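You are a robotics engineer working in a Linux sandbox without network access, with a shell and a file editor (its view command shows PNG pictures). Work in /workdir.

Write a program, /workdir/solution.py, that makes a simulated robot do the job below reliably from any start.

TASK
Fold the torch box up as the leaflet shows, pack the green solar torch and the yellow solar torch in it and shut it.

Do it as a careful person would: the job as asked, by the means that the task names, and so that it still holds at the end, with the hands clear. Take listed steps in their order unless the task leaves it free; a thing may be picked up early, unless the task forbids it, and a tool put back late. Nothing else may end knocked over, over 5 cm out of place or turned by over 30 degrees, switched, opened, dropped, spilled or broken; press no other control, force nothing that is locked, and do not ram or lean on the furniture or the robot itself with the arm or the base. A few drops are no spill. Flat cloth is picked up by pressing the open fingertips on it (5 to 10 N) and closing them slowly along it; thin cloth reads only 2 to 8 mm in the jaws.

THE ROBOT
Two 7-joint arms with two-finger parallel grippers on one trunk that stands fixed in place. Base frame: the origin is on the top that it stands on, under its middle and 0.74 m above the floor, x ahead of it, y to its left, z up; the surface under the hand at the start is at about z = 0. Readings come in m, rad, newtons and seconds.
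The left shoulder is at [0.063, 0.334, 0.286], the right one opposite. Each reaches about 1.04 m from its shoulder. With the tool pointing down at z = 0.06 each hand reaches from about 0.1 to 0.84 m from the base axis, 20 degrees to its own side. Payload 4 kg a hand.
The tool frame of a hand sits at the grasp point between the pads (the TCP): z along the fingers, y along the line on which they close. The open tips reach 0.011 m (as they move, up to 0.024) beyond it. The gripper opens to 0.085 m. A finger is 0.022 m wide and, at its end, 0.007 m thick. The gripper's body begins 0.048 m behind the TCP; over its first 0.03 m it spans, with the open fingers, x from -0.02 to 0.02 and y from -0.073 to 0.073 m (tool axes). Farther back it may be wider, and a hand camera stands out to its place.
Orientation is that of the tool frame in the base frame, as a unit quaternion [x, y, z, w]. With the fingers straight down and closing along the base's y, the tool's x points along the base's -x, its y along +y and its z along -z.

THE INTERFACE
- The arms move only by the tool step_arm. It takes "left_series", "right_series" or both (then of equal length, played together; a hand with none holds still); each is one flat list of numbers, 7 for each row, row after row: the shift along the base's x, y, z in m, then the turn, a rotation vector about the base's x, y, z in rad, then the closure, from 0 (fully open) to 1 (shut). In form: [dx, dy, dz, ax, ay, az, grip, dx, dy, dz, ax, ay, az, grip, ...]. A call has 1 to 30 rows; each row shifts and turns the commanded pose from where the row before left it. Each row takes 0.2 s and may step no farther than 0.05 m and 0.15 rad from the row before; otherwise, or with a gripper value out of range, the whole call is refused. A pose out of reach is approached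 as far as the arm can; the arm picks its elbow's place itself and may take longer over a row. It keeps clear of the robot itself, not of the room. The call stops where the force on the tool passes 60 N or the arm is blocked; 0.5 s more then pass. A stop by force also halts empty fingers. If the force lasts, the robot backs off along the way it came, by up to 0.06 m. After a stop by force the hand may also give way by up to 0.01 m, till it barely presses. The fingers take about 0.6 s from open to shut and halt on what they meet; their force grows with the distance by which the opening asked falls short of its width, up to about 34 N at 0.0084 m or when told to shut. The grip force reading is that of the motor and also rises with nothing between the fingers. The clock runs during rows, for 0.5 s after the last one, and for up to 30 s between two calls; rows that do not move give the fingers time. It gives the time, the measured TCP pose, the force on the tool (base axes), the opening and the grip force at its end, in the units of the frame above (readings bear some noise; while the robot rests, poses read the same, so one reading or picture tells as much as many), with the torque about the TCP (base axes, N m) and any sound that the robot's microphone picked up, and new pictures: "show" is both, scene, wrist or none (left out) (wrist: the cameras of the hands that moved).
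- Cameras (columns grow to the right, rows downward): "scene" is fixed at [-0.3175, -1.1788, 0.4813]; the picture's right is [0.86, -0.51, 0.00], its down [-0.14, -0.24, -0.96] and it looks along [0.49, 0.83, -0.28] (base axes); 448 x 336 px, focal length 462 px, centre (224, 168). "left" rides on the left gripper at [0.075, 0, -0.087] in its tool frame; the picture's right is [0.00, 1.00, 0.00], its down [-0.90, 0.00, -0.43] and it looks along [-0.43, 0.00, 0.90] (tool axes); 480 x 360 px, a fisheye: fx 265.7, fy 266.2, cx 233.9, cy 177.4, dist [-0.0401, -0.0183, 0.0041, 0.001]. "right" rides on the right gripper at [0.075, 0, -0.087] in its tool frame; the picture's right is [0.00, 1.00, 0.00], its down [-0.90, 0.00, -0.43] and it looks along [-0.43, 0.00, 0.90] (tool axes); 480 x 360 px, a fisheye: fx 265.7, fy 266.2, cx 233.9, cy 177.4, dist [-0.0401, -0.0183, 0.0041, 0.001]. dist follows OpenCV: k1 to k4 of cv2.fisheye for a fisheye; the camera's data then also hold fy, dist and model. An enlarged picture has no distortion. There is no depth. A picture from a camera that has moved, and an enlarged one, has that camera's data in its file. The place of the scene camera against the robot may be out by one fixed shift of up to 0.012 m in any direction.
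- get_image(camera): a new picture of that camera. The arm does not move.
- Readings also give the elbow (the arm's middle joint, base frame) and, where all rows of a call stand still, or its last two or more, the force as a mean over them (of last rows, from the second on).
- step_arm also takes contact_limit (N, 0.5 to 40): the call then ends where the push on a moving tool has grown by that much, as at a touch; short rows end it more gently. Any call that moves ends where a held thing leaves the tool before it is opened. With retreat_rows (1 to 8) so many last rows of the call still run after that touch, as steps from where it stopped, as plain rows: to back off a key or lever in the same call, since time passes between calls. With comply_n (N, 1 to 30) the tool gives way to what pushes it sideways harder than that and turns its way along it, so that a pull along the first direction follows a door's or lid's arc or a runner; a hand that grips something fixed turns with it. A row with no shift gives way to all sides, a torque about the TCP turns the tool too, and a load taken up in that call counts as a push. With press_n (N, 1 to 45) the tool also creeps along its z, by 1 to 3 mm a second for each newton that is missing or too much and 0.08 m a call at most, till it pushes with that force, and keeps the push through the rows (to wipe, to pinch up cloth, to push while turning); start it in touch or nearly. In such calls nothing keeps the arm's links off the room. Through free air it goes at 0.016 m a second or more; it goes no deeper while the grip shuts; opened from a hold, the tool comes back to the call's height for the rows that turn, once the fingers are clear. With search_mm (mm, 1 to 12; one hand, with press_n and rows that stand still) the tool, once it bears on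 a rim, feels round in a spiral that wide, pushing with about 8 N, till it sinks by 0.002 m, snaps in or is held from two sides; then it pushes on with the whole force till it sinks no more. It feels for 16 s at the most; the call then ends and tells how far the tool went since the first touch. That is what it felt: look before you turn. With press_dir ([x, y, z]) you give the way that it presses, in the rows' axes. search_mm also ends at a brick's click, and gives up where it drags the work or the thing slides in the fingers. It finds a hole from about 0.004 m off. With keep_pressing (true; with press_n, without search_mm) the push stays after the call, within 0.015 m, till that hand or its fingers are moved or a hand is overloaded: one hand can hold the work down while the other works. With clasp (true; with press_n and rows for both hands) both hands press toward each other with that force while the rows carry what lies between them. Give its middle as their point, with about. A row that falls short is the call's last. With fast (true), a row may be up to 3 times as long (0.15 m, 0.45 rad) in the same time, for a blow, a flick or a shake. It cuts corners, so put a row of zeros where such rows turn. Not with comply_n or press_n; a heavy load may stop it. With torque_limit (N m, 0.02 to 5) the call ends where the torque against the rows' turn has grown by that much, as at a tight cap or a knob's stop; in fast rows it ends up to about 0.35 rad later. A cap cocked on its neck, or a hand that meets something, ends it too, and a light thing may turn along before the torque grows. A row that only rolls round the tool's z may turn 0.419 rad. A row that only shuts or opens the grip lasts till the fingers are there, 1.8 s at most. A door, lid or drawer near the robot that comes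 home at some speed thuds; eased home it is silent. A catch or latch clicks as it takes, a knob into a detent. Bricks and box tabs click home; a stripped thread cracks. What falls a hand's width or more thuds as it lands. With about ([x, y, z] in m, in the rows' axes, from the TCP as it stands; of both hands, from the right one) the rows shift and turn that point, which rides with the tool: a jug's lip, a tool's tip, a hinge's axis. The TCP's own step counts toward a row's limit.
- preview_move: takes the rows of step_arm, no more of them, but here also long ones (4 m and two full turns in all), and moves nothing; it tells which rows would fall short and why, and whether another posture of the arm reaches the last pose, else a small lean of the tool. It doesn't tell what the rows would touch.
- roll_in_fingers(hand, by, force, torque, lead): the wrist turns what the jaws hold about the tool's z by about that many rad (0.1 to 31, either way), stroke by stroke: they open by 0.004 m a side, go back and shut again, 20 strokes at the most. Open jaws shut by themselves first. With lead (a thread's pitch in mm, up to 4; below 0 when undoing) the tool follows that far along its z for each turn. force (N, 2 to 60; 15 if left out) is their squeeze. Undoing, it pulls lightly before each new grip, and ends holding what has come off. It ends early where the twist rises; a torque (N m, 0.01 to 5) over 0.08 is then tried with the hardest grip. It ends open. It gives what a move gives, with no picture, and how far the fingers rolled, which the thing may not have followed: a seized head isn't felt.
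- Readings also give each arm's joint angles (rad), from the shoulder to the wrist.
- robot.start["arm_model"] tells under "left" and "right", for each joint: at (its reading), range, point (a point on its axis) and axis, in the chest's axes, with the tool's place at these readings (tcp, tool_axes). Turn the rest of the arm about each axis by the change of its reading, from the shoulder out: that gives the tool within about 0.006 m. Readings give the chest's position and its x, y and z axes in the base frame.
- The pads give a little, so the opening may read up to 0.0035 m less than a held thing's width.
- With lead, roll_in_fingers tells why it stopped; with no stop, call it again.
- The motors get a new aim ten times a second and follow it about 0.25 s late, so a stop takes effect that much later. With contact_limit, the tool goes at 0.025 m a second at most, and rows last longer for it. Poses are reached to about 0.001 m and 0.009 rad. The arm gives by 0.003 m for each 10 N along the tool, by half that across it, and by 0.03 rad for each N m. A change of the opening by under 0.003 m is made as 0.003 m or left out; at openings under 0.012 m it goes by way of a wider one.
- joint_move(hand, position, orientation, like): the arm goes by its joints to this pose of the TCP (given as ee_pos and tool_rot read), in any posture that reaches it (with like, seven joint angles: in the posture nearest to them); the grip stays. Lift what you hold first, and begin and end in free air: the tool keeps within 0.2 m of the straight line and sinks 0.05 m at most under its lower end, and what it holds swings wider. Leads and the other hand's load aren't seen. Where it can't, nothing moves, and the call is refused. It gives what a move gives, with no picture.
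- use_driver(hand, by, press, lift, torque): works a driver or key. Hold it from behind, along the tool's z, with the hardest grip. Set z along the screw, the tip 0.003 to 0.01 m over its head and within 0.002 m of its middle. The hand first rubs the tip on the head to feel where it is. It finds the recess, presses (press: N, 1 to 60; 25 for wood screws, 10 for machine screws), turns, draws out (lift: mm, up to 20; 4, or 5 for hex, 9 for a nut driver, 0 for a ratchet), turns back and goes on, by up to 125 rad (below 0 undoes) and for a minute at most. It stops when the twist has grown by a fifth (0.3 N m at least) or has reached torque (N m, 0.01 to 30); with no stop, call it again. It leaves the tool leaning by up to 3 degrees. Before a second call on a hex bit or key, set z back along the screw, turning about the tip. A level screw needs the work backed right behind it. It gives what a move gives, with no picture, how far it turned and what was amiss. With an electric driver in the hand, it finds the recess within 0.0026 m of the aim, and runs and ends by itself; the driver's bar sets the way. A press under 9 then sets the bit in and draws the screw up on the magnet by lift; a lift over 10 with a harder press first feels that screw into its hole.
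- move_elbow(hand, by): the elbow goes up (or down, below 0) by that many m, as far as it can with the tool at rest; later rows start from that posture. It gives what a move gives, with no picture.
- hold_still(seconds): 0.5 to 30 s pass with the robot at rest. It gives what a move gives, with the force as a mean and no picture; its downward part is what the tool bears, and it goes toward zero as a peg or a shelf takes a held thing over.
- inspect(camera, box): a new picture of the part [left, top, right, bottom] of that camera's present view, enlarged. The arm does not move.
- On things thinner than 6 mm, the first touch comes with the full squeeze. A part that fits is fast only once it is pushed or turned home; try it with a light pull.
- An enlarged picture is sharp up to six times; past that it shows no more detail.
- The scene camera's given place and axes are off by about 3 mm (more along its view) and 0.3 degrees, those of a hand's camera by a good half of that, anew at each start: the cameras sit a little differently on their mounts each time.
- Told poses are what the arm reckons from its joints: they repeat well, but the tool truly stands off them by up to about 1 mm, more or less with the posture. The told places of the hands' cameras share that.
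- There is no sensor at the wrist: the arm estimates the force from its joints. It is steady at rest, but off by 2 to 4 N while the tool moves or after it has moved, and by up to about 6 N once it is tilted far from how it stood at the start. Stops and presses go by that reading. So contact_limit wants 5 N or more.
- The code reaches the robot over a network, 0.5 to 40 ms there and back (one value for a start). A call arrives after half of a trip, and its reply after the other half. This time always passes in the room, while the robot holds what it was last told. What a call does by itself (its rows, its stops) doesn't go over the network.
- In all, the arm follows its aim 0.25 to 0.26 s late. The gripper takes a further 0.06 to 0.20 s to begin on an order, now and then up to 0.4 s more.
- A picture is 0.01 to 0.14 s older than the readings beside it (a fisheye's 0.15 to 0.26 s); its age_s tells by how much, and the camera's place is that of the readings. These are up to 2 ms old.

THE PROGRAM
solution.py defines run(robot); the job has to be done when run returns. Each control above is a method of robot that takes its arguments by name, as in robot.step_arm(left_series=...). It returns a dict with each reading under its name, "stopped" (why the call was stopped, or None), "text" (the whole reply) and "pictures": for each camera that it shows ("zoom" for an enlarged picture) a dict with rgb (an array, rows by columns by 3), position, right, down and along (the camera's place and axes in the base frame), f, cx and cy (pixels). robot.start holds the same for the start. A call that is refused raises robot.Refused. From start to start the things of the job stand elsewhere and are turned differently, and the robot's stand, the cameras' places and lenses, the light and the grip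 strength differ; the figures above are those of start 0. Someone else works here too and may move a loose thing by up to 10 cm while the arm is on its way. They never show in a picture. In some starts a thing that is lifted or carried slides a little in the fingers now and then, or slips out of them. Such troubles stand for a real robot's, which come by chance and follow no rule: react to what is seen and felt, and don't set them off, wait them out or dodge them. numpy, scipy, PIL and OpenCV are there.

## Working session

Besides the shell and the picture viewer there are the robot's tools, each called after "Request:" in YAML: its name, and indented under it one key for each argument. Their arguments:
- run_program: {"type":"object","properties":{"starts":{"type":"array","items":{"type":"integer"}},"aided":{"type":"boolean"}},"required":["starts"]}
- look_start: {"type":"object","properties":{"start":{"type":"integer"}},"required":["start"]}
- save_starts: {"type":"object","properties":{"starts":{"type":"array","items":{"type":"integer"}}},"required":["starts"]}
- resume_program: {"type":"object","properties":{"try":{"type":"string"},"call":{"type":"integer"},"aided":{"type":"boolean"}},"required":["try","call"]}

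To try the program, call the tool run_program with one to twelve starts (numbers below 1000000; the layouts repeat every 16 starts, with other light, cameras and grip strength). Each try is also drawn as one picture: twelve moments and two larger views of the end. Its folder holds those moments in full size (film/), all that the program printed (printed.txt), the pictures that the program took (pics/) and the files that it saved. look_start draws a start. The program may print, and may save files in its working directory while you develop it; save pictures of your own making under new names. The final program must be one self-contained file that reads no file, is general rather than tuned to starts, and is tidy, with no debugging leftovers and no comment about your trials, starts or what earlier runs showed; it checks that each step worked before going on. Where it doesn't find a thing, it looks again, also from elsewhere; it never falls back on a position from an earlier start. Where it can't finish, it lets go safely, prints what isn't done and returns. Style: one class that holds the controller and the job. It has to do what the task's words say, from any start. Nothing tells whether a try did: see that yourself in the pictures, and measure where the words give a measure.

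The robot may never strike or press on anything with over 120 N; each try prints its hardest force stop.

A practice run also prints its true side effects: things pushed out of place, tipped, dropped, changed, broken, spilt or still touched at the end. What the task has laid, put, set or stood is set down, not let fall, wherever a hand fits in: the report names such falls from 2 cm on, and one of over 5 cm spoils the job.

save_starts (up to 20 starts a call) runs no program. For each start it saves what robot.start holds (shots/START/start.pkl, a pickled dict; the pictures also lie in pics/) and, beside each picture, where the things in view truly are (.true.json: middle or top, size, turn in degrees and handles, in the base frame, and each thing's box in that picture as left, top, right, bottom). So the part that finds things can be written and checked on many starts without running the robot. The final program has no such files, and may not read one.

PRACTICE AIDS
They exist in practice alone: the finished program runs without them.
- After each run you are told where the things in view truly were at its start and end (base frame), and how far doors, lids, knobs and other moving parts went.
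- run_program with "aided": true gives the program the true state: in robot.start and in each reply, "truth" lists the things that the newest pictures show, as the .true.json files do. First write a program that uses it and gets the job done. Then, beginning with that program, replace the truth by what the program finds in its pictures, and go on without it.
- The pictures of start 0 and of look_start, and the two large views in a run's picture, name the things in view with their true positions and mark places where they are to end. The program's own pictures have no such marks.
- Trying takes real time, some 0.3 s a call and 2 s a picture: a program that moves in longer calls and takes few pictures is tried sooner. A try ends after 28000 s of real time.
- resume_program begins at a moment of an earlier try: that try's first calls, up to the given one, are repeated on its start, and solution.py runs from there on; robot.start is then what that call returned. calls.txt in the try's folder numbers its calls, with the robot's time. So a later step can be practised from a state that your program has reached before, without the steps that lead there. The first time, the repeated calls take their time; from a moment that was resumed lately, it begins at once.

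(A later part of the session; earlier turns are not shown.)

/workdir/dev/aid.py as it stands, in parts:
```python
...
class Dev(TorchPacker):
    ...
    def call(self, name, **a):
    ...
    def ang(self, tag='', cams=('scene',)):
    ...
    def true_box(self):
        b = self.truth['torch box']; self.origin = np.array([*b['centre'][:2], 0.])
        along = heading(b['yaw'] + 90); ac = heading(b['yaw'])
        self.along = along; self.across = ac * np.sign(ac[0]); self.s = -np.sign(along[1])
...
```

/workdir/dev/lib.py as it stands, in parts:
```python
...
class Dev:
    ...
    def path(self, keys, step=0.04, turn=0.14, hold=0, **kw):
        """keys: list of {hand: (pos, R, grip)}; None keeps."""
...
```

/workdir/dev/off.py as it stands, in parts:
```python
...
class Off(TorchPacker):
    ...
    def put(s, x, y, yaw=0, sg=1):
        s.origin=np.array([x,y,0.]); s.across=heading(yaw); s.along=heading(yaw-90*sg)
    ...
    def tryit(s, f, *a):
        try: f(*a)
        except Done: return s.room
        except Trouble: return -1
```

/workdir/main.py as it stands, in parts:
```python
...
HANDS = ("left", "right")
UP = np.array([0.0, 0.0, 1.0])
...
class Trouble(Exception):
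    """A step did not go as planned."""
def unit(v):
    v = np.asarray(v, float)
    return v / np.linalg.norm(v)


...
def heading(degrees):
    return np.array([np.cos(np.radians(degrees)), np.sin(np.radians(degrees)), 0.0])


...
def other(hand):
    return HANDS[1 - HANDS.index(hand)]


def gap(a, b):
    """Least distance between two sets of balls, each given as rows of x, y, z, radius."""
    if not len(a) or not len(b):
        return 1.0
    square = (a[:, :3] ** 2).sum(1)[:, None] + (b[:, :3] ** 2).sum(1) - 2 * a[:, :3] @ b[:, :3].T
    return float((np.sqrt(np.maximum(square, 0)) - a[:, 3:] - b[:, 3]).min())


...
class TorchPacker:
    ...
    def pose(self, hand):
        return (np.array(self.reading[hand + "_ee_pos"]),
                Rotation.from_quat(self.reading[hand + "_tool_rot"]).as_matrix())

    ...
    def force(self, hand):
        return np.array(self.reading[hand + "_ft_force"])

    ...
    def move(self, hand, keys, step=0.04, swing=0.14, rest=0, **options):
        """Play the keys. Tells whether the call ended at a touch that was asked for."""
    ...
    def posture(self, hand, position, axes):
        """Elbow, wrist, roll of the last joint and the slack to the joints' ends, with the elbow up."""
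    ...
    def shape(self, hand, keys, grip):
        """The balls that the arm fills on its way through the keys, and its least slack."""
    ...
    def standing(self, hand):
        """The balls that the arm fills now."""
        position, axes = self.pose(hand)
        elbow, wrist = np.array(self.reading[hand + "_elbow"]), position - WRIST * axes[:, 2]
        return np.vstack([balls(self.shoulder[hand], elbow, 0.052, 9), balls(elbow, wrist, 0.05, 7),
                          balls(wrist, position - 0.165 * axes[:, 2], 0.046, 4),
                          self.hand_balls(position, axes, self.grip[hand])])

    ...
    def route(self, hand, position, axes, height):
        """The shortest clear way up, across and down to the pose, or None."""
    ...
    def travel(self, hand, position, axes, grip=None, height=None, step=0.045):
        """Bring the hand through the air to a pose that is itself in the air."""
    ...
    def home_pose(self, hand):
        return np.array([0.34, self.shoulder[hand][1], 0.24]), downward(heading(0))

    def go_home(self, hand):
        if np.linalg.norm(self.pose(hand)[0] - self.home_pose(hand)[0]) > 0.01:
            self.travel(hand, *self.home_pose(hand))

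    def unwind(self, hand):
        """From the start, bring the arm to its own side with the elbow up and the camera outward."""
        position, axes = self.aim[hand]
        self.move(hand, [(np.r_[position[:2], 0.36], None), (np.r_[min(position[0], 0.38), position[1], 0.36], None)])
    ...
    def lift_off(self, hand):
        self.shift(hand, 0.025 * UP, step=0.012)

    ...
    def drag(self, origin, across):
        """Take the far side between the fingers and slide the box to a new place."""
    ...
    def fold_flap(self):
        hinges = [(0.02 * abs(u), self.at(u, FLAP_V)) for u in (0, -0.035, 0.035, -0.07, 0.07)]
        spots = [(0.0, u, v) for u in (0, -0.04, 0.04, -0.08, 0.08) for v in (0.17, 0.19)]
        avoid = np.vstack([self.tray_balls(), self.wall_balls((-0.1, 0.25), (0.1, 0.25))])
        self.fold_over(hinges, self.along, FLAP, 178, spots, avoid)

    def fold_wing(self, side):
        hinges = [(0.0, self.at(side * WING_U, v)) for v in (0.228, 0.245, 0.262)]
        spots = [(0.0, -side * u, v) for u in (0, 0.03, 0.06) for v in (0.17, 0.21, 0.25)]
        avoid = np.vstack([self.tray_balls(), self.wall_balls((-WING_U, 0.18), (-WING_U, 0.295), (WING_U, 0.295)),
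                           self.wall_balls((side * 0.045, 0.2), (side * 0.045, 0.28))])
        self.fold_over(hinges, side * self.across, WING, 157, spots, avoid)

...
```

```bash
cd /workdir && cat dev/aid.py dev/off.py mk.sh dev/t4.py
```

```text
# ---------------------------------------------------------------- dev
import pickle, time
np.set_printoptions(precision=4, suppress=True, linewidth=200)
class Dev(TorchPacker):
    def __init__(self, robot, n0=0):
        self.truth = {}; self.n = n0; self.shots = []; self.room = 0
        if 'arm_model' not in robot.start:
            print('no arm model in start'); robot.start['arm_model'] = {h: {'point': [[0.063, sg * 0.334, 0]]} for h, sg in zip(HANDS, (1, -1))}
        super().__init__(robot); self.take(robot.start)
        for h in HANDS:
            if self.width(h) < 0.004: self.grip[h] = 1.0
    def take(self, r):
        for t in r.get('truth') or []: self.truth[t['name'].replace('torch box ', '')] = t
    def call(self, name, **a):
        r = super().call(name, **a); self.n += 1; self.take(r)
        if name == 'step_arm':
            for h in HANDS:
                if h + '_series' in a:
                    dev = np.linalg.norm(self.posture(h, *self.pose(h))[0] - r[h + '_elbow'])
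                    self.maxdev = max(getattr(self, 'maxdev', 0), dev)
                    self.maxf = max(getattr(self, 'maxf', 0), np.linalg.norm(self.force(h)))
        for l in r['text'].split('\n'):
            if 'click' in l or 'thud' in l or 'sound' in l or 'heard' in l: print('   [%d]' % self.n, l)
        return r
    def ang(self, tag='', cams=('scene',)):
        for c in cams: self.call('get_image', camera=c)
        b = self.truth['torch box']
        short = lambda n: ''.join(w[0] for w in n.split()) if n.count(' ') else n
        now = {short(n): round(t['now']) for n, t in sorted(self.truth.items()) if 'now' in t}
        now['box'] = (*b['centre'][:2], b['yaw'], b['tilt'])
        last = getattr(self, 'last', {}); self.last = now
        print('#%d %s:' % (self.n, tag), ' '.join('%s=%s' % (n, v) for n, v in now.items() if v != last.get(n, 0)),
              '' if tag.startswith(' ') else '| t=%.0f room %.3f elb %.2f F %.0f' % (self.reading['time'], self.room, getattr(self, 'maxdev', 0), getattr(self, 'maxf', 0)))
        if not tag.startswith(' '): self.maxdev = self.maxf = 0
    def trace(self, every=3, cams=('scene',)):
        """split long slow moves and print the angles on the way"""
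        move = self.move
        def traced(hand, keys, step=0.04, **k):
            if len(keys) <= every or step > 0.02: return move(hand, keys, step=step, **k)
            for i in range(0, len(keys), every):
                r = move(hand, keys[i:i + every], step=step, **k)
                self.ang('    %d F=%s w=%.1f' % (i + every, self.force(hand).round(), self.width(hand) * 1000), cams)
                if r: return r
            return False
        self.move = traced
    def true_box(self):
        b = self.truth['torch box']; self.origin = np.array([*b['centre'][:2], 0.])
        along = heading(b['yaw'] + 90); ac = heading(b['yaw'])
        self.along = along; self.across = ac * np.sign(ac[0]); self.s = -np.sign(along[1])
    def true_torch(self, name):
        t = self.truth[name + ' solar torch']; return np.array(t['centre']), heading(t['yaw'] + 90)
    def true_leaflet(self):
        t = self.truth.get('box leaflet')
        if t:
            a, b, c = heading(t['yaw']), heading(t['yaw'] + 90), np.array(t['centre']) * [1, 1, 0]
            self.leaflet = np.vstack([balls(c - 0.2 * a + (z * 0.55 - 0.0965 + 0.012) * b + z * UP, c + 0.2 * a + (z * 0.55 - 0.0965 + 0.012) * b + z * UP, 0.012, 21) for z in np.arange(0.005, 0.266, 0.02)])
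import pickle, sys, time
sys.path.insert(0,'/workdir')
from main import *
np.set_printoptions(precision=3, suppress=True, linewidth=200)
class Fake:
    def __init__(s, n): s.start = pickle.load(open(f'/workdir/shots/{n}/start.pkl','rb'))
class Done(Exception): pass
class Off(TorchPacker):
    def __init__(s, n=12): super().__init__(Fake(n))
    def put(s, x, y, yaw=0, sg=1):
        s.origin=np.array([x,y,0.]); s.across=heading(yaw); s.along=heading(yaw-90*sg)
    def share(s,*a,**k):
        s.args=(a,k); s.res=super().share(*a,**k); raise Done
    def tryit(s, f, *a):
        try: f(*a)
        except Done: return s.room
        except Trouble: return -1
#!/bin/bash
cat /workdir/main.py "$@" > /workdir/solution.py
python3 -m py_compile /workdir/solution.py
def run(robot):
    j = Dev(robot, 137); j.true_box(); hand = 'left'
    def st(tag):
        r = j.reading
        extra = [l for l in r['text'].split('\n') if not l.startswith(('left_', 'right_', 'chest', 'time', 'left joints'))]
        j.call('get_image', camera='scene'); T = j.truth
        print(tag, [T[n]['now'] for n in ('front wall', 'wall top', 'inner wall', 'left side')], 'z %.4f' % j.pose(hand)[0][2], 'F', j.force(hand).round(0), 'w %.1f' % (1000 * j.width(hand)), r[hand + '_grasp_force'], extra, [k for k in r if not k.startswith(('left', 'right', 'chest'))] if tag == 'w 0.020' else '')
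    p, R = j.pose(hand); n = np.sign(R[:, 1] @ j.along) * R[:, 1]; w0 = j.width(hand); z0 = p[2] - tip_reach(w0)
    print(p, z0, w0)
    for z, w in ((0.024, 0.03), (0.02, 0.02), (0.02, 0.012), (0.02, 0.007), (0.02, 0.003)):
        q = p + n * (w - w0) / 2; q[2] = z + tip_reach(w)
        try: j.move(hand, [(q, None, 1 - w / OPENING)], step=0.012, rest=2)
        except Trouble as e: print(e)
        st('w %.3f' % w)
    for i in range(3):
        j.shift(hand, -0.003 * UP, step=0.002, rest=1); st('down')
    j.set_grip(hand, 0.6); st('open')
    j.shift(hand, 0.07 * UP); j.set_grip(hand, 1.0)
    p = j.at(0, -0.0795, 0.074 + TIP); j.move(hand, [(p, downward(j.pose(hand)[1][:, 0]))]); st('above')
    for i in range(5):
        j.shift(hand, -0.003 * UP, step=0.002, rest=1); st('press')
    j.shift(hand, 0.03 * UP); st('off')
```

```bash
cd /workdir && sed -n 308,322p main.py && cat > dev/t5.py <<'EOF'
def run(robot):
    j = Dev(robot, 171); j.true_box(); j.table_end = 0.39
    j.lift_off('right'); j.ang('start'); j.true_box()
    try:
        j.drag(np.array([0.25, 0.115, 0]), heading(0)); j.ang('drag'); j.true_box()
        j.fold_flap(); j.ang('flap'); j.true_box()
        j.fold_wing(1); j.ang('wing+'); j.true_box()
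        j.fold_wing(-1); j.ang('wing-'); j.true_box()
        for h in HANDS: j.go_home(h)
        j.ang('home')
    except Trouble as e:
        print('TROUBLE', e); j.ang('trouble')
EOF
./mk.sh dev/aid.py dev/t5.py && cat > /tmp/c.py <<'EOF'
import sys; sys.path.insert(0,'/workdir/dev')
from off import *
o=Off(); o.table_end=0.39
o.put(0.262,-0.062,-5); print('drag',o.tryit(o.drag,np.array([0.25,0.115,0]),heading(0)))
o.put(0.25,0.115)
for f,a in ((o.fold_flap,()),(o.fold_wing,(1,)),(o.fold_wing,(-1,))): print(o.tryit(f,*a), o.res[0])
EOF
python3 /tmp/c.py
```

```text
    def share(self, strokes, spots=(), avoid=np.zeros((0, 4))):
        """Pick the hand and stroke, and a spot where the other hand pins the card, with the most room.

        strokes are (cost, grip, keys, tag); spots are (cost, u, v)."""
        pins = {hand: [] for hand in HANDS}
        leans = [(0, UP)] + [(25, turn(UP, way) @ self.across) for way in range(0, 360, 45)]
        for hand, (cost, u, v), camera, lean in itertools.product(HANDS, spots, range(0, 360, 90), leans):
            if self.at(u, v)[0] > self.table_end - 0.02:
                continue
            axes = downward(turn(UP, camera) @ self.across, *lean)
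            point = self.at(u, v, CARD + abs(axes[2, :2]) @ [PAD_HALF, PAD_THICK]) - TIP * axes[:, 2]
            filled, slack = self.shape(hand, [(point, axes), (point + 0.1 * UP, axes)], 1.0)
            slack = min(slack, gap(self.hand_balls(point, axes, 1.0), avoid) + 0.015)
            cost += 0.0001 * lean[0]
            if slack > 0:
drag 0.10178491085585827
0.02841599068588424 right
0.03469058733785757 right
0.032913088754253084 left
```

Request:
resume_program:
  try: "runs/029_start12"
  call: 171
  aided: true

```text
start 12: the program ran to its end; ended at 411 s after 27 calls; force stops 0; side effects: none; picture: runs/030_start12/film.png
truly, at the start (base frame, m): torch box middle [0.244, -0.089, 0.001], turned 166.0 degrees; green solar torch middle [0.254, -0.553, 0.024], turned 120.0 degrees; torch box inside top [0.244, -0.091, 0.002], turned 166.0 degrees; yellow solar torch middle [0.245, 0.199, 0.024], turned 86.0 degrees; torch box left front ear middle [0.403, -0.016, 0.001], turned to -0.0 degrees (shut 90.0, open 0.0); torch box left side middle [0.377, -0.122, 0.001], turned to -0.0 degrees (shut 90.0, open 0.0); torch box front wall middle [0.272, 0.023, 0.001], turned to -0.0 degrees (shut 90.0, open 0.0); torch box wall top middle [0.28, 0.057, 0.001], turned to -0.0 degrees (shut 90.0, open 0.0); solar lid middle [0.167, -0.95, 0.005], turned 90.0 degrees; torch box inner wall middle [0.288, 0.091, 0.001], turned to -0.0 degrees (shut 90.0, open 0.0); torch box left back ear middle [0.351, -0.228, 0.001], turned to 0.0 degrees (shut 90.0, open 0.0); torch box back wall middle [0.217, -0.201, 0.001], turned to -0.0 degrees (shut 90.0, open 0.0); mirror cone middle [0.037, -0.95, 0.009], turned 90.0 degrees; torch box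 right front ear middle [0.138, 0.049, 0.001], turned to -0.0 degrees (shut 90.0, open 0.0); torch box right side middle [0.112, -0.057, 0.001], turned to -0.0 degrees (shut 90.0, open 0.0); torch box left lid wing middle [0.312, -0.344, 0.001], turned to 0.0 degrees (shut 90.0, open 0.0)
truly, at the end (base frame, m): torch box middle [0.249, 0.114, 0.001], turned 180.0 degrees; green solar torch middle [0.254, -0.553, 0.024], turned 120.0 degrees; torch box inside top [0.249, 0.113, 0.002], turned 180.0 degrees; yellow solar torch middle [0.193, -0.7, 0.024], turned 90.0 degrees; torch box back wall middle [0.248, -0.001, 0.001], turned to -0.1 degrees (shut 90.0, open 0.0); torch box lid middle [0.248, -0.113, 0.001], turned to 0.1 degrees (shut 90.0, open 0.0); torch box right back ear middle [0.174, 0.032, 0.034], turned to 84.6 degrees (shut 90.0, open 0.0); torch box lid flap middle [0.248, -0.185, 0.029], turned to 102.8 degrees (shut 90.0, open 0.0); torch box right lid wing middle [0.122, -0.117, 0.001], turned to 0.3 degrees (shut 90.0, open 0.0); torch box left back ear middle [0.322, 0.032, 0.034], turned to 87.3 degrees (shut 90.0, open 0.0); torch box left lid wing middle [0.374, -0.118, 0.001], turned to 0.3 degrees (shut 90.0, open 0.0); torch box right side middle [0.145, 0.114, 0.034], turned to 90.0 degrees (shut 90.0, open 0.0); torch box left side middle [0.352, 0.113, 0.034], turned to 90.1 degrees (shut 90.0, open 0.0); torch box right front ear middle [0.175, 0.194, 0.034], turned to 89.6 degrees (shut 90.0, open 0.0); torch box inner wall middle [0.249, 0.191, 0.034], turned to 87.1 degrees (shut 90.0, open 0.0); torch box wall top middle [0.249, 0.194, 0.067], turned to 92.3 degrees (shut 90.0, open 0.0)
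truly, parts that move: torch box left front ear turns from 90 (shut) to 0 (open) degrees: -0 at the start, -0 to 90.1 on the way, 89.6 at the end; torch box left side turns from 90 (shut) to 0 (open) degrees: -0 at the start, -0 to 90.1 on the way, 90.1 at the end; torch box front wall turns from 90 (shut) to 0 (open) degrees: -0 at the start, -0 to 90.4 on the way, 89.6 at the end; torch box wall top turns from 90 (shut) to 0 (open) degrees: -0 at the start, -0 to 101.5 on the way, 92.3 at the end; torch box inner wall turns from 90 (shut) to 0 (open) degrees: -0 at the start, -0 to 94.5 on the way, 87.1 at the end; torch box left back ear turns from 90 (shut) to 0 (open) degrees: 0 at the start, 0 to 87.3 on the way, 87.3 at the end; torch box back wall turns from 90 (shut) to 0 (open) degrees: -0 at the start, -0.5 to 0.1 on the way, -0.1 at the end; torch box right front ear turns from 90 (shut) to 0 (open) degrees: -0 at the start, -0 to 89.6 on the way, 89.6 at the end
#173 start: fw=90 iw=87 lbe=87 lfe=90 ls=90 rbe=85 rs=90 wt=92 box=(0.263, -0.062, -175.0, 0) | t=350 room 0.000 elb 0.08 F 2
#182 drag: box=(0.249, 0.114, 180.0, 0) | t=369 room 0.104 elb 0.08 F 3
#197 flap: lf=103 | t=410 room 0.031 elb 0.12 F 18
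TROUBLE there is no clear way for the right hand
#198 trouble:  | t=410 room 0.035 elb 0.00 F 0
```

```bash
cd /workdir && ls runs/030_start12 runs/030_start12/film && tail -5 runs/030_start12/calls.txt | cut -c1-400
```

```text
runs/030_start12:
calls.txt
film
film.png
pics
printed.txt
solution.py

runs/030_start12/film:
00_327s.png
01_344s.png
02_349s.png
03_349s.png
04_350s.png
05_369s.png
06_369s.png
07_391s.png
08_410s.png
09_410s.png
10_411s.png
11_411s.png
194 407.7 s step_arm
195 408.4 s step_arm
196 409.6 s step_arm
197 409.6 s get_image
198 411.0 s get_image
```

View /workdir/runs/030_start12/film.png

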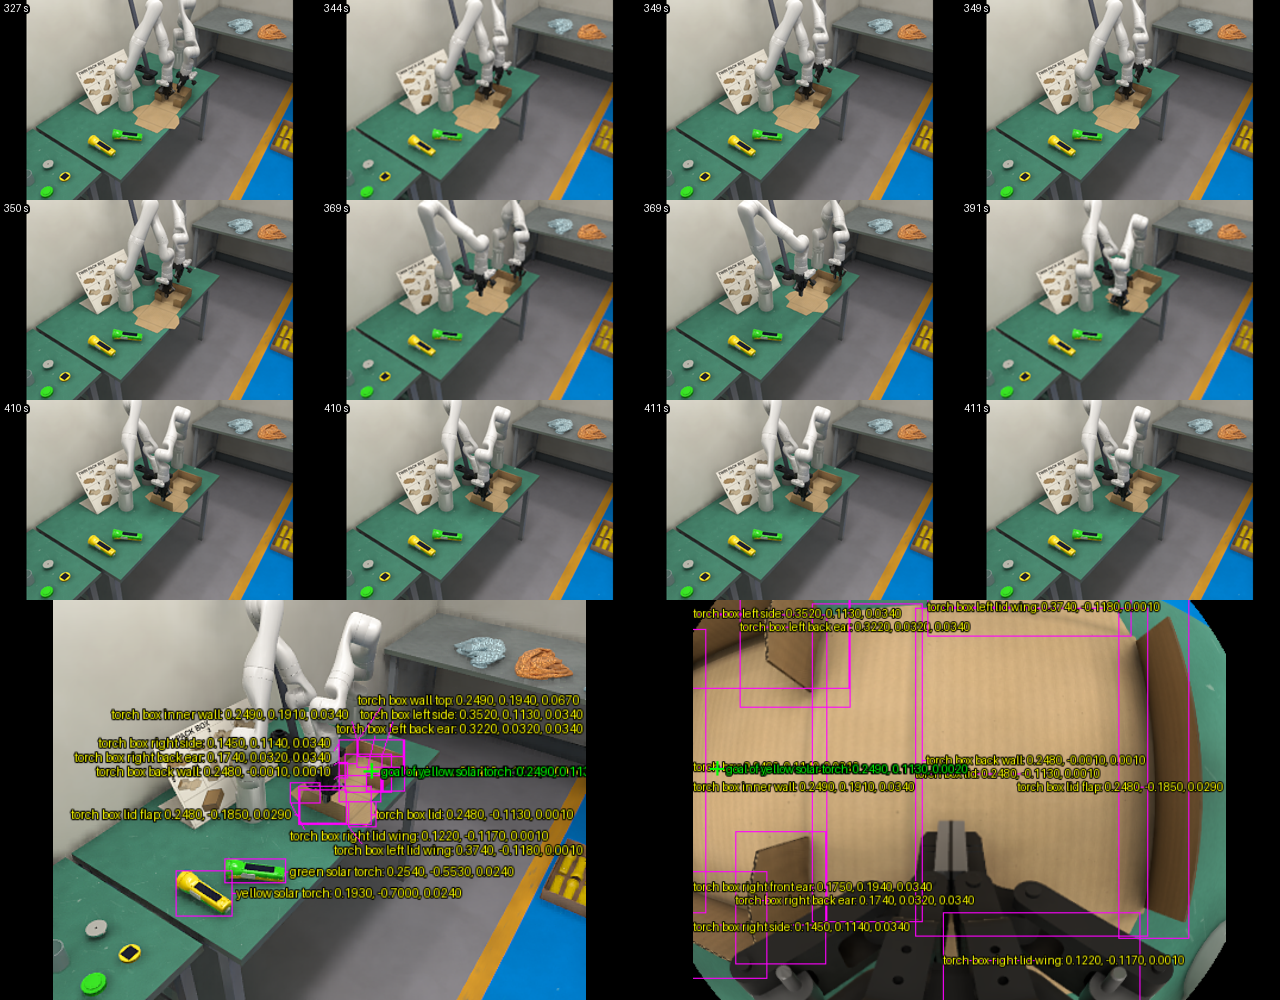

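```bash
cd /workdir && cat > dev/dump.py <<'EOF'
def run(robot):
    pickle.dump({k: v for k, v in robot.start.items()}, open('state.pkl', 'wb'))
EOF
./mk.sh dev/aid.py dev/dump.py
python3 - <<'EOF'
import re
s=open('/workdir/dev/aid.py').read()
s=s.replace("    def true_box(self):","    def dump(self, name='state.pkl'):\n        pickle.dump(dict(reading={k: v for k, v in self.reading.items() if k != 'pictures'}, aim=self.aim, grip=self.grip, origin=self.origin, across=self.across, along=self.along), open(name, 'wb'))\n    def true_box(self):")
open('/workdir/dev/aid.py','w').write(s)
EOF
ls runs/030_start12/pics | tail -3; cat runs/030_start12/pics/*197*json | head -c 600
```

```text
238_scene.png
239_scene.json
239_scene.pngcat: 'runs/030_start12/pics/*197*json': No such file or directory
```

Request:
resume_program:
  try: "runs/030_start12"
  call: 196
  aided: true

```text
start 12: the program ran to its end; ended at 410 s after 0 calls; force stops 0; side effects: none; picture: runs/031_start12/film.png
truly, at the start (base frame, m): torch box middle [0.244, -0.089, 0.001], turned 166.0 degrees; green solar torch middle [0.254, -0.553, 0.024], turned 120.0 degrees; torch box inside top [0.244, -0.091, 0.002], turned 166.0 degrees; yellow solar torch middle [0.245, 0.199, 0.024], turned 86.0 degrees; torch box left front ear middle [0.403, -0.016, 0.001], turned to -0.0 degrees (shut 90.0, open 0.0); torch box left side middle [0.377, -0.122, 0.001], turned to -0.0 degrees (shut 90.0, open 0.0); torch box front wall middle [0.272, 0.023, 0.001], turned to -0.0 degrees (shut 90.0, open 0.0); torch box wall top middle [0.28, 0.057, 0.001], turned to -0.0 degrees (shut 90.0, open 0.0); solar lid middle [0.167, -0.95, 0.005], turned 90.0 degrees; torch box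 inner wall middle [0.288, 0.091, 0.001], turned to -0.0 degrees (shut 90.0, open 0.0); torch box left back ear middle [0.351, -0.228, 0.001], turned to 0.0 degrees (shut 90.0, open 0.0); torch box back wall middle [0.217, -0.201, 0.001], turned to -0.0 degrees (shut 90.0, open 0.0); mirror cone middle [0.037, -0.95, 0.009], turned 90.0 degrees; torch box right front ear middle [0.138, 0.049, 0.001], turned to -0.0 degrees (shut 90.0, open 0.0); torch box right side middle [0.112, -0.057, 0.001], turned to -0.0 degrees (shut 90.0, open 0.0); torch box left lid wing middle [0.312, -0.344, 0.001], turned to 0.0 degrees (shut 90.0, open 0.0)
truly, at the end (base frame, m): torch box middle [0.249, 0.114, 0.001], turned 180.0 degrees; green solar torch middle [0.254, -0.553, 0.024], turned 120.0 degrees; torch box inside top [0.249, 0.113, 0.002], turned 180.0 degrees; yellow solar torch middle [0.193, -0.7, 0.024], turned 90.0 degrees; torch box back wall middle [0.248, -0.001, 0.001], turned to -0.1 degrees (shut 90.0, open 0.0); torch box lid middle [0.248, -0.113, 0.001], turned to 0.1 degrees (shut 90.0, open 0.0); torch box right back ear middle [0.174, 0.032, 0.034], turned to 84.6 degrees (shut 90.0, open 0.0); torch box lid flap middle [0.248, -0.185, 0.029], turned to 102.8 degrees (shut 90.0, open 0.0); torch box right lid wing middle [0.122, -0.117, 0.001], turned to 0.3 degrees (shut 90.0, open 0.0); torch box left back ear middle [0.322, 0.032, 0.034], turned to 87.3 degrees (shut 90.0, open 0.0); torch box left lid wing middle [0.374, -0.118, 0.001], turned to 0.3 degrees (shut 90.0, open 0.0); torch box right side middle [0.145, 0.114, 0.034], turned to 90.0 degrees (shut 90.0, open 0.0); torch box left side middle [0.352, 0.113, 0.034], turned to 90.1 degrees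 (shut 90.0, open 0.0); torch box right front ear middle [0.175, 0.194, 0.034], turned to 89.6 degrees (shut 90.0, open 0.0); torch box inner wall middle [0.249, 0.191, 0.034], turned to 87.1 degrees (shut 90.0, open 0.0); torch box wall top middle [0.249, 0.194, 0.067], turned to 92.3 degrees (shut 90.0, open 0.0)
truly, parts that move: torch box left front ear turns from 90 (shut) to 0 (open) degrees: -0 at the start, -0 to -0 on the way, -0 at the end; torch box left side turns from 90 (shut) to 0 (open) degrees: -0 at the start, -0 to 90.1 on the way, 90.1 at the end; torch box front wall turns from 90 (shut) to 0 (open) degrees: -0 at the start, -0 to 89.6 on the way, 89.6 at the end; torch box wall top turns from 90 (shut) to 0 (open) degrees: -0 at the start, -0 to 92.3 on the way, 92.3 at the end; torch box inner wall turns from 90 (shut) to 0 (open) degrees: -0 at the start, -0 to 87.1 on the way, 87.1 at the end; torch box left back ear turns from 90 (shut) to 0 (open) degrees: 0 at the start, 0 to 87.3 on the way, 87.3 at the end; torch box back wall turns from 90 (shut) to 0 (open) degrees: -0 at the start, -0.5 to 0.1 on the way, -0.1 at the end; torch box right front ear turns from 90 (shut) to 0 (open) degrees: -0 at the start, -0 to 89.6 on the way, 89.6 at the end
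```

```bash
cd /workdir && cat > /tmp/c.py <<'EOF'
import sys; sys.path.insert(0,'/workdir/dev')
from off import *
o=Off(); o.table_end=0.39
o.reading=pickle.load(open('runs/031_start12/state.pkl','rb'))
for h in HANDS:
    o.aim[h]=o.pose(h); o.grip[h]=1.0
    print(h,o.pose(h)[0],o.pose(h)[1][:,0],o.pose(h)[1][:,2],o.reading[h+'_elbow'],o.posture(h,*o.pose(h)), o.reading[h+'_joint angles'])
print(gap(o.standing('left'),o.standing('right')))
for h in HANDS:
    f,s=o.shape(h,[o.pose(h)],1.0); print(h,s,gap(f,o.standing(other(h))))
    print(o.route(h,*o.home_pose(h),0.16) is not None)
EOF
python3 /tmp/c.py
```

```text
left [ 0.284 -0.22   0.107] [-0.006 -1.     0.001] [ 0.004 -0.001 -1.   ] [0.2308, 0.057, 0.5571] (array([0.179, 0.038, 0.564]), array([ 0.283, -0.219,  0.416]), np.float64(-0.3915918472056358), np.float64(0.09230655564215057)) [1.03, 0.876, -0.316, 1.204, 0.274, 1.1, 0.213]
right [ 0.199 -0.056  0.046] [0.907 0.004 0.422] [ 0.422 -0.001 -0.907] [-0.033, -0.0952, 0.622] (array([ 0.067, -0.1  ,  0.638]), array([ 0.069, -0.055,  0.327]), np.float64(-1.5354023154743999), np.float64(0.03504067402670297)) [1.972, 0.637, 0.592, 2.435, 0.698, 0.152, -2.169]
0.10703412841838289
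left 0.09230655564215057 0.10104527338446105
True
right 0.03504067402670297 0.08730580502981937
False
```

```bash
cd /workdir && python3 - <<'EOF'
s=open('main.py').read()
s=s.replace("""        if np.linalg.norm(self.pose(hand)[0] - self.home_pose(hand)[0]) > 0.01:
            self.travel(hand, *self.home_pose(hand))
""","""        if np.linalg.norm(self.pose(hand)[0] - self.home_pose(hand)[0]) > 0.01:
            self.aim[hand] = self.pose(hand)
            if self.route(hand, *self.home_pose(hand), self.cruise) is None:
                self.travel(other(hand), *self.home_pose(other(hand)))
            self.travel(hand, *self.home_pose(hand))
""")
open('main.py','w').write(s)
EOF
cat > dev/t5.py <<'EOF'
def run(robot):
    j = Dev(robot, 196); j.true_box(); j.table_end = 0.39
    try:
        j.ang('start'); j.true_box()
        j.fold_wing(1); j.ang('wing+'); j.true_box()
        j.fold_wing(-1); j.ang('wing-'); j.true_box()
        for h in HANDS: j.go_home(h)
        j.ang('home')
    except Trouble as e:
        print('TROUBLE', e); j.ang('trouble'); j.dump()
EOF
./mk.sh dev/aid.py dev/t5.py
```

```text
(no output)
```

Request:
resume_program:
  try: "runs/030_start12"
  call: 196
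  aided: true

```text
start 12: the program ran to its end; ended at 512 s after 39 calls; force stops 0; side effects: none; picture: runs/032_start12/film.png
truly, at the start (base frame, m): torch box middle [0.244, -0.089, 0.001], turned 166.0 degrees; green solar torch middle [0.254, -0.553, 0.024], turned 120.0 degrees; torch box inside top [0.244, -0.091, 0.002], turned 166.0 degrees; yellow solar torch middle [0.245, 0.199, 0.024], turned 86.0 degrees; torch box left front ear middle [0.403, -0.016, 0.001], turned to -0.0 degrees (shut 90.0, open 0.0); torch box left side middle [0.377, -0.122, 0.001], turned to -0.0 degrees (shut 90.0, open 0.0); torch box front wall middle [0.272, 0.023, 0.001], turned to -0.0 degrees (shut 90.0, open 0.0); torch box wall top middle [0.28, 0.057, 0.001], turned to -0.0 degrees (shut 90.0, open 0.0); solar lid middle [0.167, -0.95, 0.005], turned 90.0 degrees; torch box inner wall middle [0.288, 0.091, 0.001], turned to -0.0 degrees (shut 90.0, open 0.0); torch box left back ear middle [0.351, -0.228, 0.001], turned to 0.0 degrees (shut 90.0, open 0.0); torch box back wall middle [0.217, -0.201, 0.001], turned to -0.0 degrees (shut 90.0, open 0.0); mirror cone middle [0.037, -0.95, 0.009], turned 90.0 degrees; torch box right front ear middle [0.138, 0.049, 0.001], turned to -0.0 degrees (shut 90.0, open 0.0); torch box right side middle [0.112, -0.057, 0.001], turned to -0.0 degrees (shut 90.0, open 0.0); torch box left lid wing middle [0.312, -0.344, 0.001], turned to 0.0 degrees (shut 90.0, open 0.0)
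truly, at the end (base frame, m): torch box middle [0.249, 0.114, 0.001], turned 180.0 degrees; green solar torch middle [0.254, -0.553, 0.024], turned 120.0 degrees; torch box inside top [0.249, 0.112, 0.002], turned 180.0 degrees; yellow solar torch middle [0.193, -0.7, 0.024], turned 90.0 degrees; torch box wall top middle [0.249, 0.194, 0.067], turned to 92.2 degrees (shut 90.0, open 0.0); torch box front wall middle [0.249, 0.196, 0.034], turned to 89.6 degrees (shut 90.0, open 0.0); torch box inner wall middle [0.249, 0.191, 0.034], turned to 87.1 degrees (shut 90.0, open 0.0); torch box lid flap middle [0.248, -0.185, 0.029], turned to 102.7 degrees (shut 90.0, open 0.0); torch box right front ear middle [0.175, 0.194, 0.034], turned to 89.6 degrees (shut 90.0, open 0.0); torch box left side middle [0.352, 0.113, 0.034], turned to 90.0 degrees (shut 90.0, open 0.0); torch box left lid wing middle [0.374, -0.118, 0.001], turned to 0.3 degrees (shut 90.0, open 0.0); torch box lid middle [0.248, -0.113, 0.001], turned to 0.0 degrees (shut 90.0, open 0.0); torch box right lid wing middle [0.149, -0.117, 0.027], turned to 93.1 degrees (shut 90.0, open 0.0); torch box right side middle [0.145, 0.114, 0.034], turned to 89.9 degrees (shut 90.0, open 0.0); torch box left back ear middle [0.323, 0.032, 0.034], turned to 87.2 degrees (shut 90.0, open 0.0); torch box right back ear middle [0.174, 0.031, 0.034], turned to 84.6 degrees (shut 90.0, open 0.0)
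truly, parts that move: torch box left front ear turns from 90 (shut) to 0 (open) degrees: -0 at the start, -0 to 89.6 on the way, 89.6 at the end; torch box left side turns from 90 (shut) to 0 (open) degrees: -0 at the start, -0 to 90.1 on the way, 90 at the end; torch box front wall turns from 90 (shut) to 0 (open) degrees: -0 at the start, -0 to 89.6 on the way, 89.6 at the end; torch box wall top turns from 90 (shut) to 0 (open) degrees: -0 at the start, -0 to 92.3 on the way, 92.2 at the end; torch box inner wall turns from 90 (shut) to 0 (open) degrees: -0 at the start, -0 to 87.1 on the way, 87.1 at the end; torch box left back ear turns from 90 (shut) to 0 (open) degrees: 0 at the start, 0 to 87.3 on the way, 87.2 at the end; torch box back wall turns from 90 (shut) to 0 (open) degrees: -0 at the start, -0.1 to -0 on the way, -0 at the end; torch box right front ear turns from 90 (shut) to 0 (open) degrees: -0 at the start, -0 to 89.6 on the way, 89.6 at the end
#197 start: iw=87 lbe=87 ls=90 lf=103 rbe=85 rfe=90 rs=90 wt=92 box=(0.249, 0.114, 180.0, 0) | t=410 room 0.000 elb 0.00 F 0
#214 wing+: lfe=90 | t=456 room 0.035 elb 0.20 F 14
#232 wing-: rlw=93 | t=502 room 0.033 elb 0.25 F 16
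#235 home:  | t=512 room 0.033 elb 0.27 F 3
```

```bash
cd /workdir && sed -n '197,215p' runs/032_start12/calls.txt | tr '\n' ';'; ls runs/032_start12/film; cat mont.py | head -20
```

```text
197 409.6 s get_image;198 415.8 s step_arm;199 418.9 s step_arm;200 425.5 s step_arm;201 426.2 s step_arm;202 427.6 s step_arm;203 430.3 s step_arm;204 431.4 s step_arm;205 432.5 s step_arm;206 434.9 s step_arm;207 438.4 s hold_still;208 439.5 s step_arm;209 444.4 s step_arm;210 451.9 s hold_still;211 454.2 s step_arm;212 454.9 s step_arm;213 456.1 s step_arm;214 456.1 s get_image;215 463.8 s step_arm;00_408s.png
01_410s.png
02_410s.png
03_431s.png
04_454s.png
05_456s.png
06_456s.png
07_481s.png
08_502s.png
09_512s.png
10_512s.png
11_512s.png
import sys, cv2, numpy as np
# usage: mont.py out cols scale files...
out=sys.argv[1]; cols=int(sys.argv[2]); sc=float(sys.argv[3]); fs=sys.argv[4:]
ims=[]
for f in fs:
    im=cv2.imread(f); im=cv2.resize(im,(int(480*sc),int(360*sc)),interpolation=cv2.INTER_CUBIC if sc>1 else cv2.INTER_AREA)
    cv2.putText(im,f.split('/')[-1][:-4],(4,14),0,0.45,(0,0,255),1)
    ims.append(im)
while len(ims)%cols: ims.append(np.zeros_like(ims[0]))
cv2.imwrite(out,np.vstack([np.hstack(ims[i:i+cols]) for i in range(0,len(ims),cols)]))
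```

```bash
cd /workdir && python3 mont.py a.png 2 1.3 runs/032_start12/film/03_431s.png runs/032_start12/film/04_454s.png; grep -n "def project" -A22 dev/lib.py; cat topdown.py | head -40
```

```text
14:def project(c, P):
15-    d = P - c['position']; x = d @ c['right']; y = d @ c['down']; z = d @ c['along']
16-    if c.get('model') == 'fisheye':
17-        r = np.hypot(x, y) + 1e-12; th = np.arctan2(r, z); k = c['dist']
18-        td = th * (1 + k[0] * th**2 + k[1] * th**4 + k[2] * th**6 + k[3] * th**8)
19-        u = c['cx'] + c['f'] * td * x / r; v = c['cy'] + c['fy'] * td * y / r; bad = th > 1.1
20-    else:
21-        u = c['cx'] + c['f'] * x / z; v = c['cy'] + c['f'] * y / z; bad = z <= 0.01
22-    return np.where(bad, -1e4, u), np.where(bad, -1e4, v)
23-class Dev:
24-    def __init__(self, robot):
25-        self.robot = robot; self.r = robot.start; self.truth = {}; self.n = 0
26-        self.cmd = {}; self.grip = {}
27-        for h in HANDS:
28-            self.sync(h); self.grip[h] = 0.0 if self.r[h + '_grip_width'] > 0.08 else 1.0
29-        self.note(self.r)
30-    def note(self, r):
31-        self.n += 1
32-        if 'left_ee_pos' in r: self.r = r
33-        for t in r.get('truth') or []: self.truth[t['name'].replace('torch box ', '')] = t
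34-        return r
35-    def pose(self, h):
36-        return np.array(self.r[h + '_ee_pos']), Rot.from_quat(self.r[h + '_tool_rot']).as_matrix()
import pickle, numpy as np, cv2, json
def project(c,P):
    d=P-c['position']; x=d@c['right']; y=d@c['down']; z=d@c['along']
    if c.get('model')=='fisheye':
        r=np.hypot(x,y)+1e-12; th=np.arctan2(r,z); k=c['dist']
        td=th*(1+k[0]*th**2+k[1]*th**4+k[2]*th**6+k[3]*th**8)
        u=c['cx']+c['f']*td*x/r; v=c['cy']+c['fy']*td*y/r
        bad=th>1.1
    else:
        u=c['cx']+c['f']*x/z; v=c['cy']+c['f']*y/z; bad=z<=0.01
    return np.where(bad,-1e4,u),np.where(bad,-1e4,v)
if __name__=='__main__':
  res=0.003
  xs=np.arange(0.7,-0.5,-res); ys=np.arange(0.8,-0.8,-res)
  X,Y=np.meshgrid(xs,ys,indexing='ij'); P=np.stack([X,Y,0*X],-1)
  ims=[]
  for i in range(16):
    s=pickle.load(open(f'shots/{i}/start.pkl','rb'))
    c=s['pictures']['scene']; u,v=project(c,P)
    im=cv2.remap(c['rgb'][:,:,::-1],u.astype('f4'),v.astype('f4'),cv2.INTER_LINEAR)
    px=lambda x,y:(int((0.8-y)/res),int((0.7-x)/res))
    for x in np.arange(-0.4,0.7,0.2):
        cv2.line(im,px(x,0.8),px(x,0.76),(255,255,255),1); cv2.putText(im,'%.1f'%x,px(x,0.75),0,0.35,(255,255,255))
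    for p in [(0,0),(0.06,0.33),(0.06,-0.33)]: cv2.circle(im,px(*p),int(0.047/res),(0,0,255),1)
    cv2.putText(im,str(i),(480,25),0,0.8,(0,0,255),2)
    ims.append(im)
  cv2.imwrite('a.png',np.vstack([np.hstack(ims[r*4:r*4+4]) for r in range(4)]))
```

View /workdir/a.png

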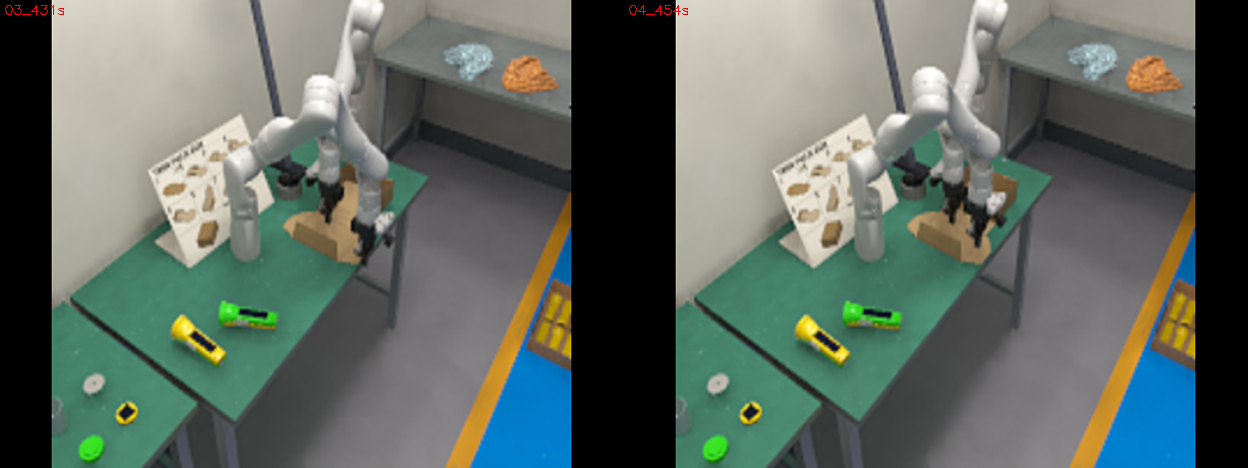

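```bash
cd /workdir && cat > dev/t6.py <<'EOF'
def run(robot):
    j = Dev(robot, 197); j.true_box(); j.table_end = 0.39
    def pry(hand, keys):
        inward = unit(keys[1][0] - keys[0][0])
        j.travel(hand, keys[0][0] + 0.01 * UP, keys[0][1], grip=1.0)
        def st(tag):
            j.call('get_image', camera='scene')
            print(tag, 'aim', j.aim[hand][0] * 1000, 'lag', ((j.aim[hand][0] - j.pose(hand)[0]) * 1000).round(1), 'F', j.force(hand).round(1), j.truth['left lid wing']['now'], j.truth['lid']['now'], j.truth['torch box']['centre'])
        print(hand, keys[0][1][:, 0])
        j.move(hand, keys[:1], step=0.004); st('k0')
        for extra in (-0.004, -0.002, 0.0):
            j.move(hand, [(keys[1][0] + extra * inward, None)], step=0.003); st(extra)
        for k in keys[2:6]:
            j.move(hand, [k], step=0.008); st('up')
        raise Trouble('end')
    j.pry_up = pry
    try:
        j.fold_wing(1)
    except Trouble as e:
        print('TROUBLE', e)
EOF
./mk.sh dev/aid.py dev/t6.py
```

```text
(no output)
```

Request:
resume_program:
  try: "runs/032_start12"
  call: 197
  aided: true

```text
start 12: the program ran to its end; ended at 437 s after 22 calls; force stops 0; side effects: twin box lid is still touched; twin box left dust is still touched; picture: runs/033_start12/film.png
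truly, at the start (base frame, m): torch box middle [0.244, -0.089, 0.001], turned 166.0 degrees; green solar torch middle [0.254, -0.553, 0.024], turned 120.0 degrees; torch box inside top [0.244, -0.091, 0.002], turned 166.0 degrees; yellow solar torch middle [0.245, 0.199, 0.024], turned 86.0 degrees; torch box left front ear middle [0.403, -0.016, 0.001], turned to -0.0 degrees (shut 90.0, open 0.0); torch box left side middle [0.377, -0.122, 0.001], turned to -0.0 degrees (shut 90.0, open 0.0); torch box front wall middle [0.272, 0.023, 0.001], turned to -0.0 degrees (shut 90.0, open 0.0); torch box wall top middle [0.28, 0.057, 0.001], turned to -0.0 degrees (shut 90.0, open 0.0); solar lid middle [0.167, -0.95, 0.005], turned 90.0 degrees; torch box inner wall middle [0.288, 0.091, 0.001], turned to -0.0 degrees (shut 90.0, open 0.0); torch box left back ear middle [0.351, -0.228, 0.001], turned to 0.0 degrees (shut 90.0, open 0.0); torch box back wall middle [0.217, -0.201, 0.001], turned to -0.0 degrees (shut 90.0, open 0.0); mirror cone middle [0.037, -0.95, 0.009], turned 90.0 degrees; torch box right front ear middle [0.138, 0.049, 0.001], turned to -0.0 degrees (shut 90.0, open 0.0); torch box right side middle [0.112, -0.057, 0.001], turned to -0.0 degrees (shut 90.0, open 0.0); torch box left lid wing middle [0.312, -0.344, 0.001], turned to 0.0 degrees (shut 90.0, open 0.0)
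truly, at the end (base frame, m): torch box middle [0.248, 0.114, 0.001], turned 180.0 degrees; green solar torch middle [0.254, -0.553, 0.024], turned 120.0 degrees; yellow solar torch middle [0.193, -0.7, 0.024], turned 90.0 degrees; torch box left lid wing middle [0.372, -0.118, 0.008], turned to 14.6 degrees (shut 90.0, open 0.0); torch box back wall middle [0.248, -0.002, 0.001], turned to -0.1 degrees (shut 90.0, open 0.0); torch box lid middle [0.247, -0.113, 0.001], turned to 0.1 degrees (shut 90.0, open 0.0); torch box right back ear middle [0.174, 0.032, 0.034], turned to 84.6 degrees (shut 90.0, open 0.0); torch box right lid wing middle [0.121, -0.117, 0.001], turned to 0.3 degrees (shut 90.0, open 0.0); torch box lid flap middle [0.247, -0.185, 0.029], turned to 102.8 degrees (shut 90.0, open 0.0); torch box left back ear middle [0.322, 0.032, 0.034], turned to 87.3 degrees (shut 90.0, open 0.0); torch box right side middle [0.145, 0.114, 0.034], turned to 89.9 degrees (shut 90.0, open 0.0); torch box left side middle [0.352, 0.113, 0.034], turned to 90.1 degrees (shut 90.0, open 0.0); torch box inner wall middle [0.249, 0.191, 0.034], turned to 87.1 degrees (shut 90.0, open 0.0); torch box front wall middle [0.249, 0.196, 0.034], turned to 89.6 degrees (shut 90.0, open 0.0); torch box wall top middle [0.249, 0.194, 0.067], turned to 92.3 degrees (shut 90.0, open 0.0); box leaflet middle [-0.126, -0.283, 0.133], turned 85.0 degrees
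truly, parts that move: torch box left front ear turns from 90 (shut) to 0 (open) degrees: -0 at the start, -0 to 89.6 on the way, 89.6 at the end; torch box left side turns from 90 (shut) to 0 (open) degrees: -0 at the start, -0 to 90.1 on the way, 90.1 at the end; torch box front wall turns from 90 (shut) to 0 (open) degrees: -0 at the start, -0 to 89.6 on the way, 89.6 at the end; torch box wall top turns from 90 (shut) to 0 (open) degrees: -0 at the start, -0 to 92.3 on the way, 92.3 at the end; torch box inner wall turns from 90 (shut) to 0 (open) degrees: -0 at the start, -0 to 87.1 on the way, 87.1 at the end; torch box left back ear turns from 90 (shut) to 0 (open) degrees: 0 at the start, 0 to 87.3 on the way, 87.3 at the end; torch box back wall turns from 90 (shut) to 0 (open) degrees: -0 at the start, -0.1 to -0 on the way, -0.1 at the end; torch box right front ear turns from 90 (shut) to 0 (open) degrees: -0 at the start, -0 to 89.6 on the way, 89.6 at the end
right [ 1. -0.  0.]
k0 aim [ 427.  -148.    22.2] lag [0.5 0.1 0.4] F [-0.4  0.4  0. ] 0.3 0.1 [0.249, 0.114, 0.001]
-0.004 aim [ 420.  -148.    22.2] lag [-3.1  0.6  0.1] F [ 4.   0.5 -3. ] 0.3 0.1 [0.249, 0.114, 0.001]
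-0.002 aim [ 418.  -148.    22.2] lag [-5.   0.7 -0.1] F [ 8.4  1.1 -1.3] 0.3 0.1 [0.249, 0.114, 0.001]
0.0 aim [ 416.  -148.    22.2] lag [-6.9  0.7 -0.1] F [10.8  0.6 -1.3] 0.3 0.1 [0.249, 0.114, 0.001]
up aim [ 415.8077 -148.       26.8373] lag [-1.2  1.1 -0.4] F [ 2.5  0.8 -1.9] 1.8 0.1 [0.248, 0.114, 0.001]
up aim [ 415.232  -148.       31.4427] lag [-1.8  1.  -0.1] F [ 2.1  0.  -3.5] 6.1 0.1 [0.248, 0.114, 0.001]
up aim [ 414.2769 -148.       35.9846] lag [-1.6  1.1 -0.1] F [ 3.8 -0.3 -3.9] 10.6 0.1 [0.248, 0.114, 0.001]
up aim [ 412.949  -148.       40.4318] lag [-2.2  0.9  0. ] F [ 3.6 -0.2 -3.8] 14.6 0.1 [0.248, 0.114, 0.001]
TROUBLE end
```

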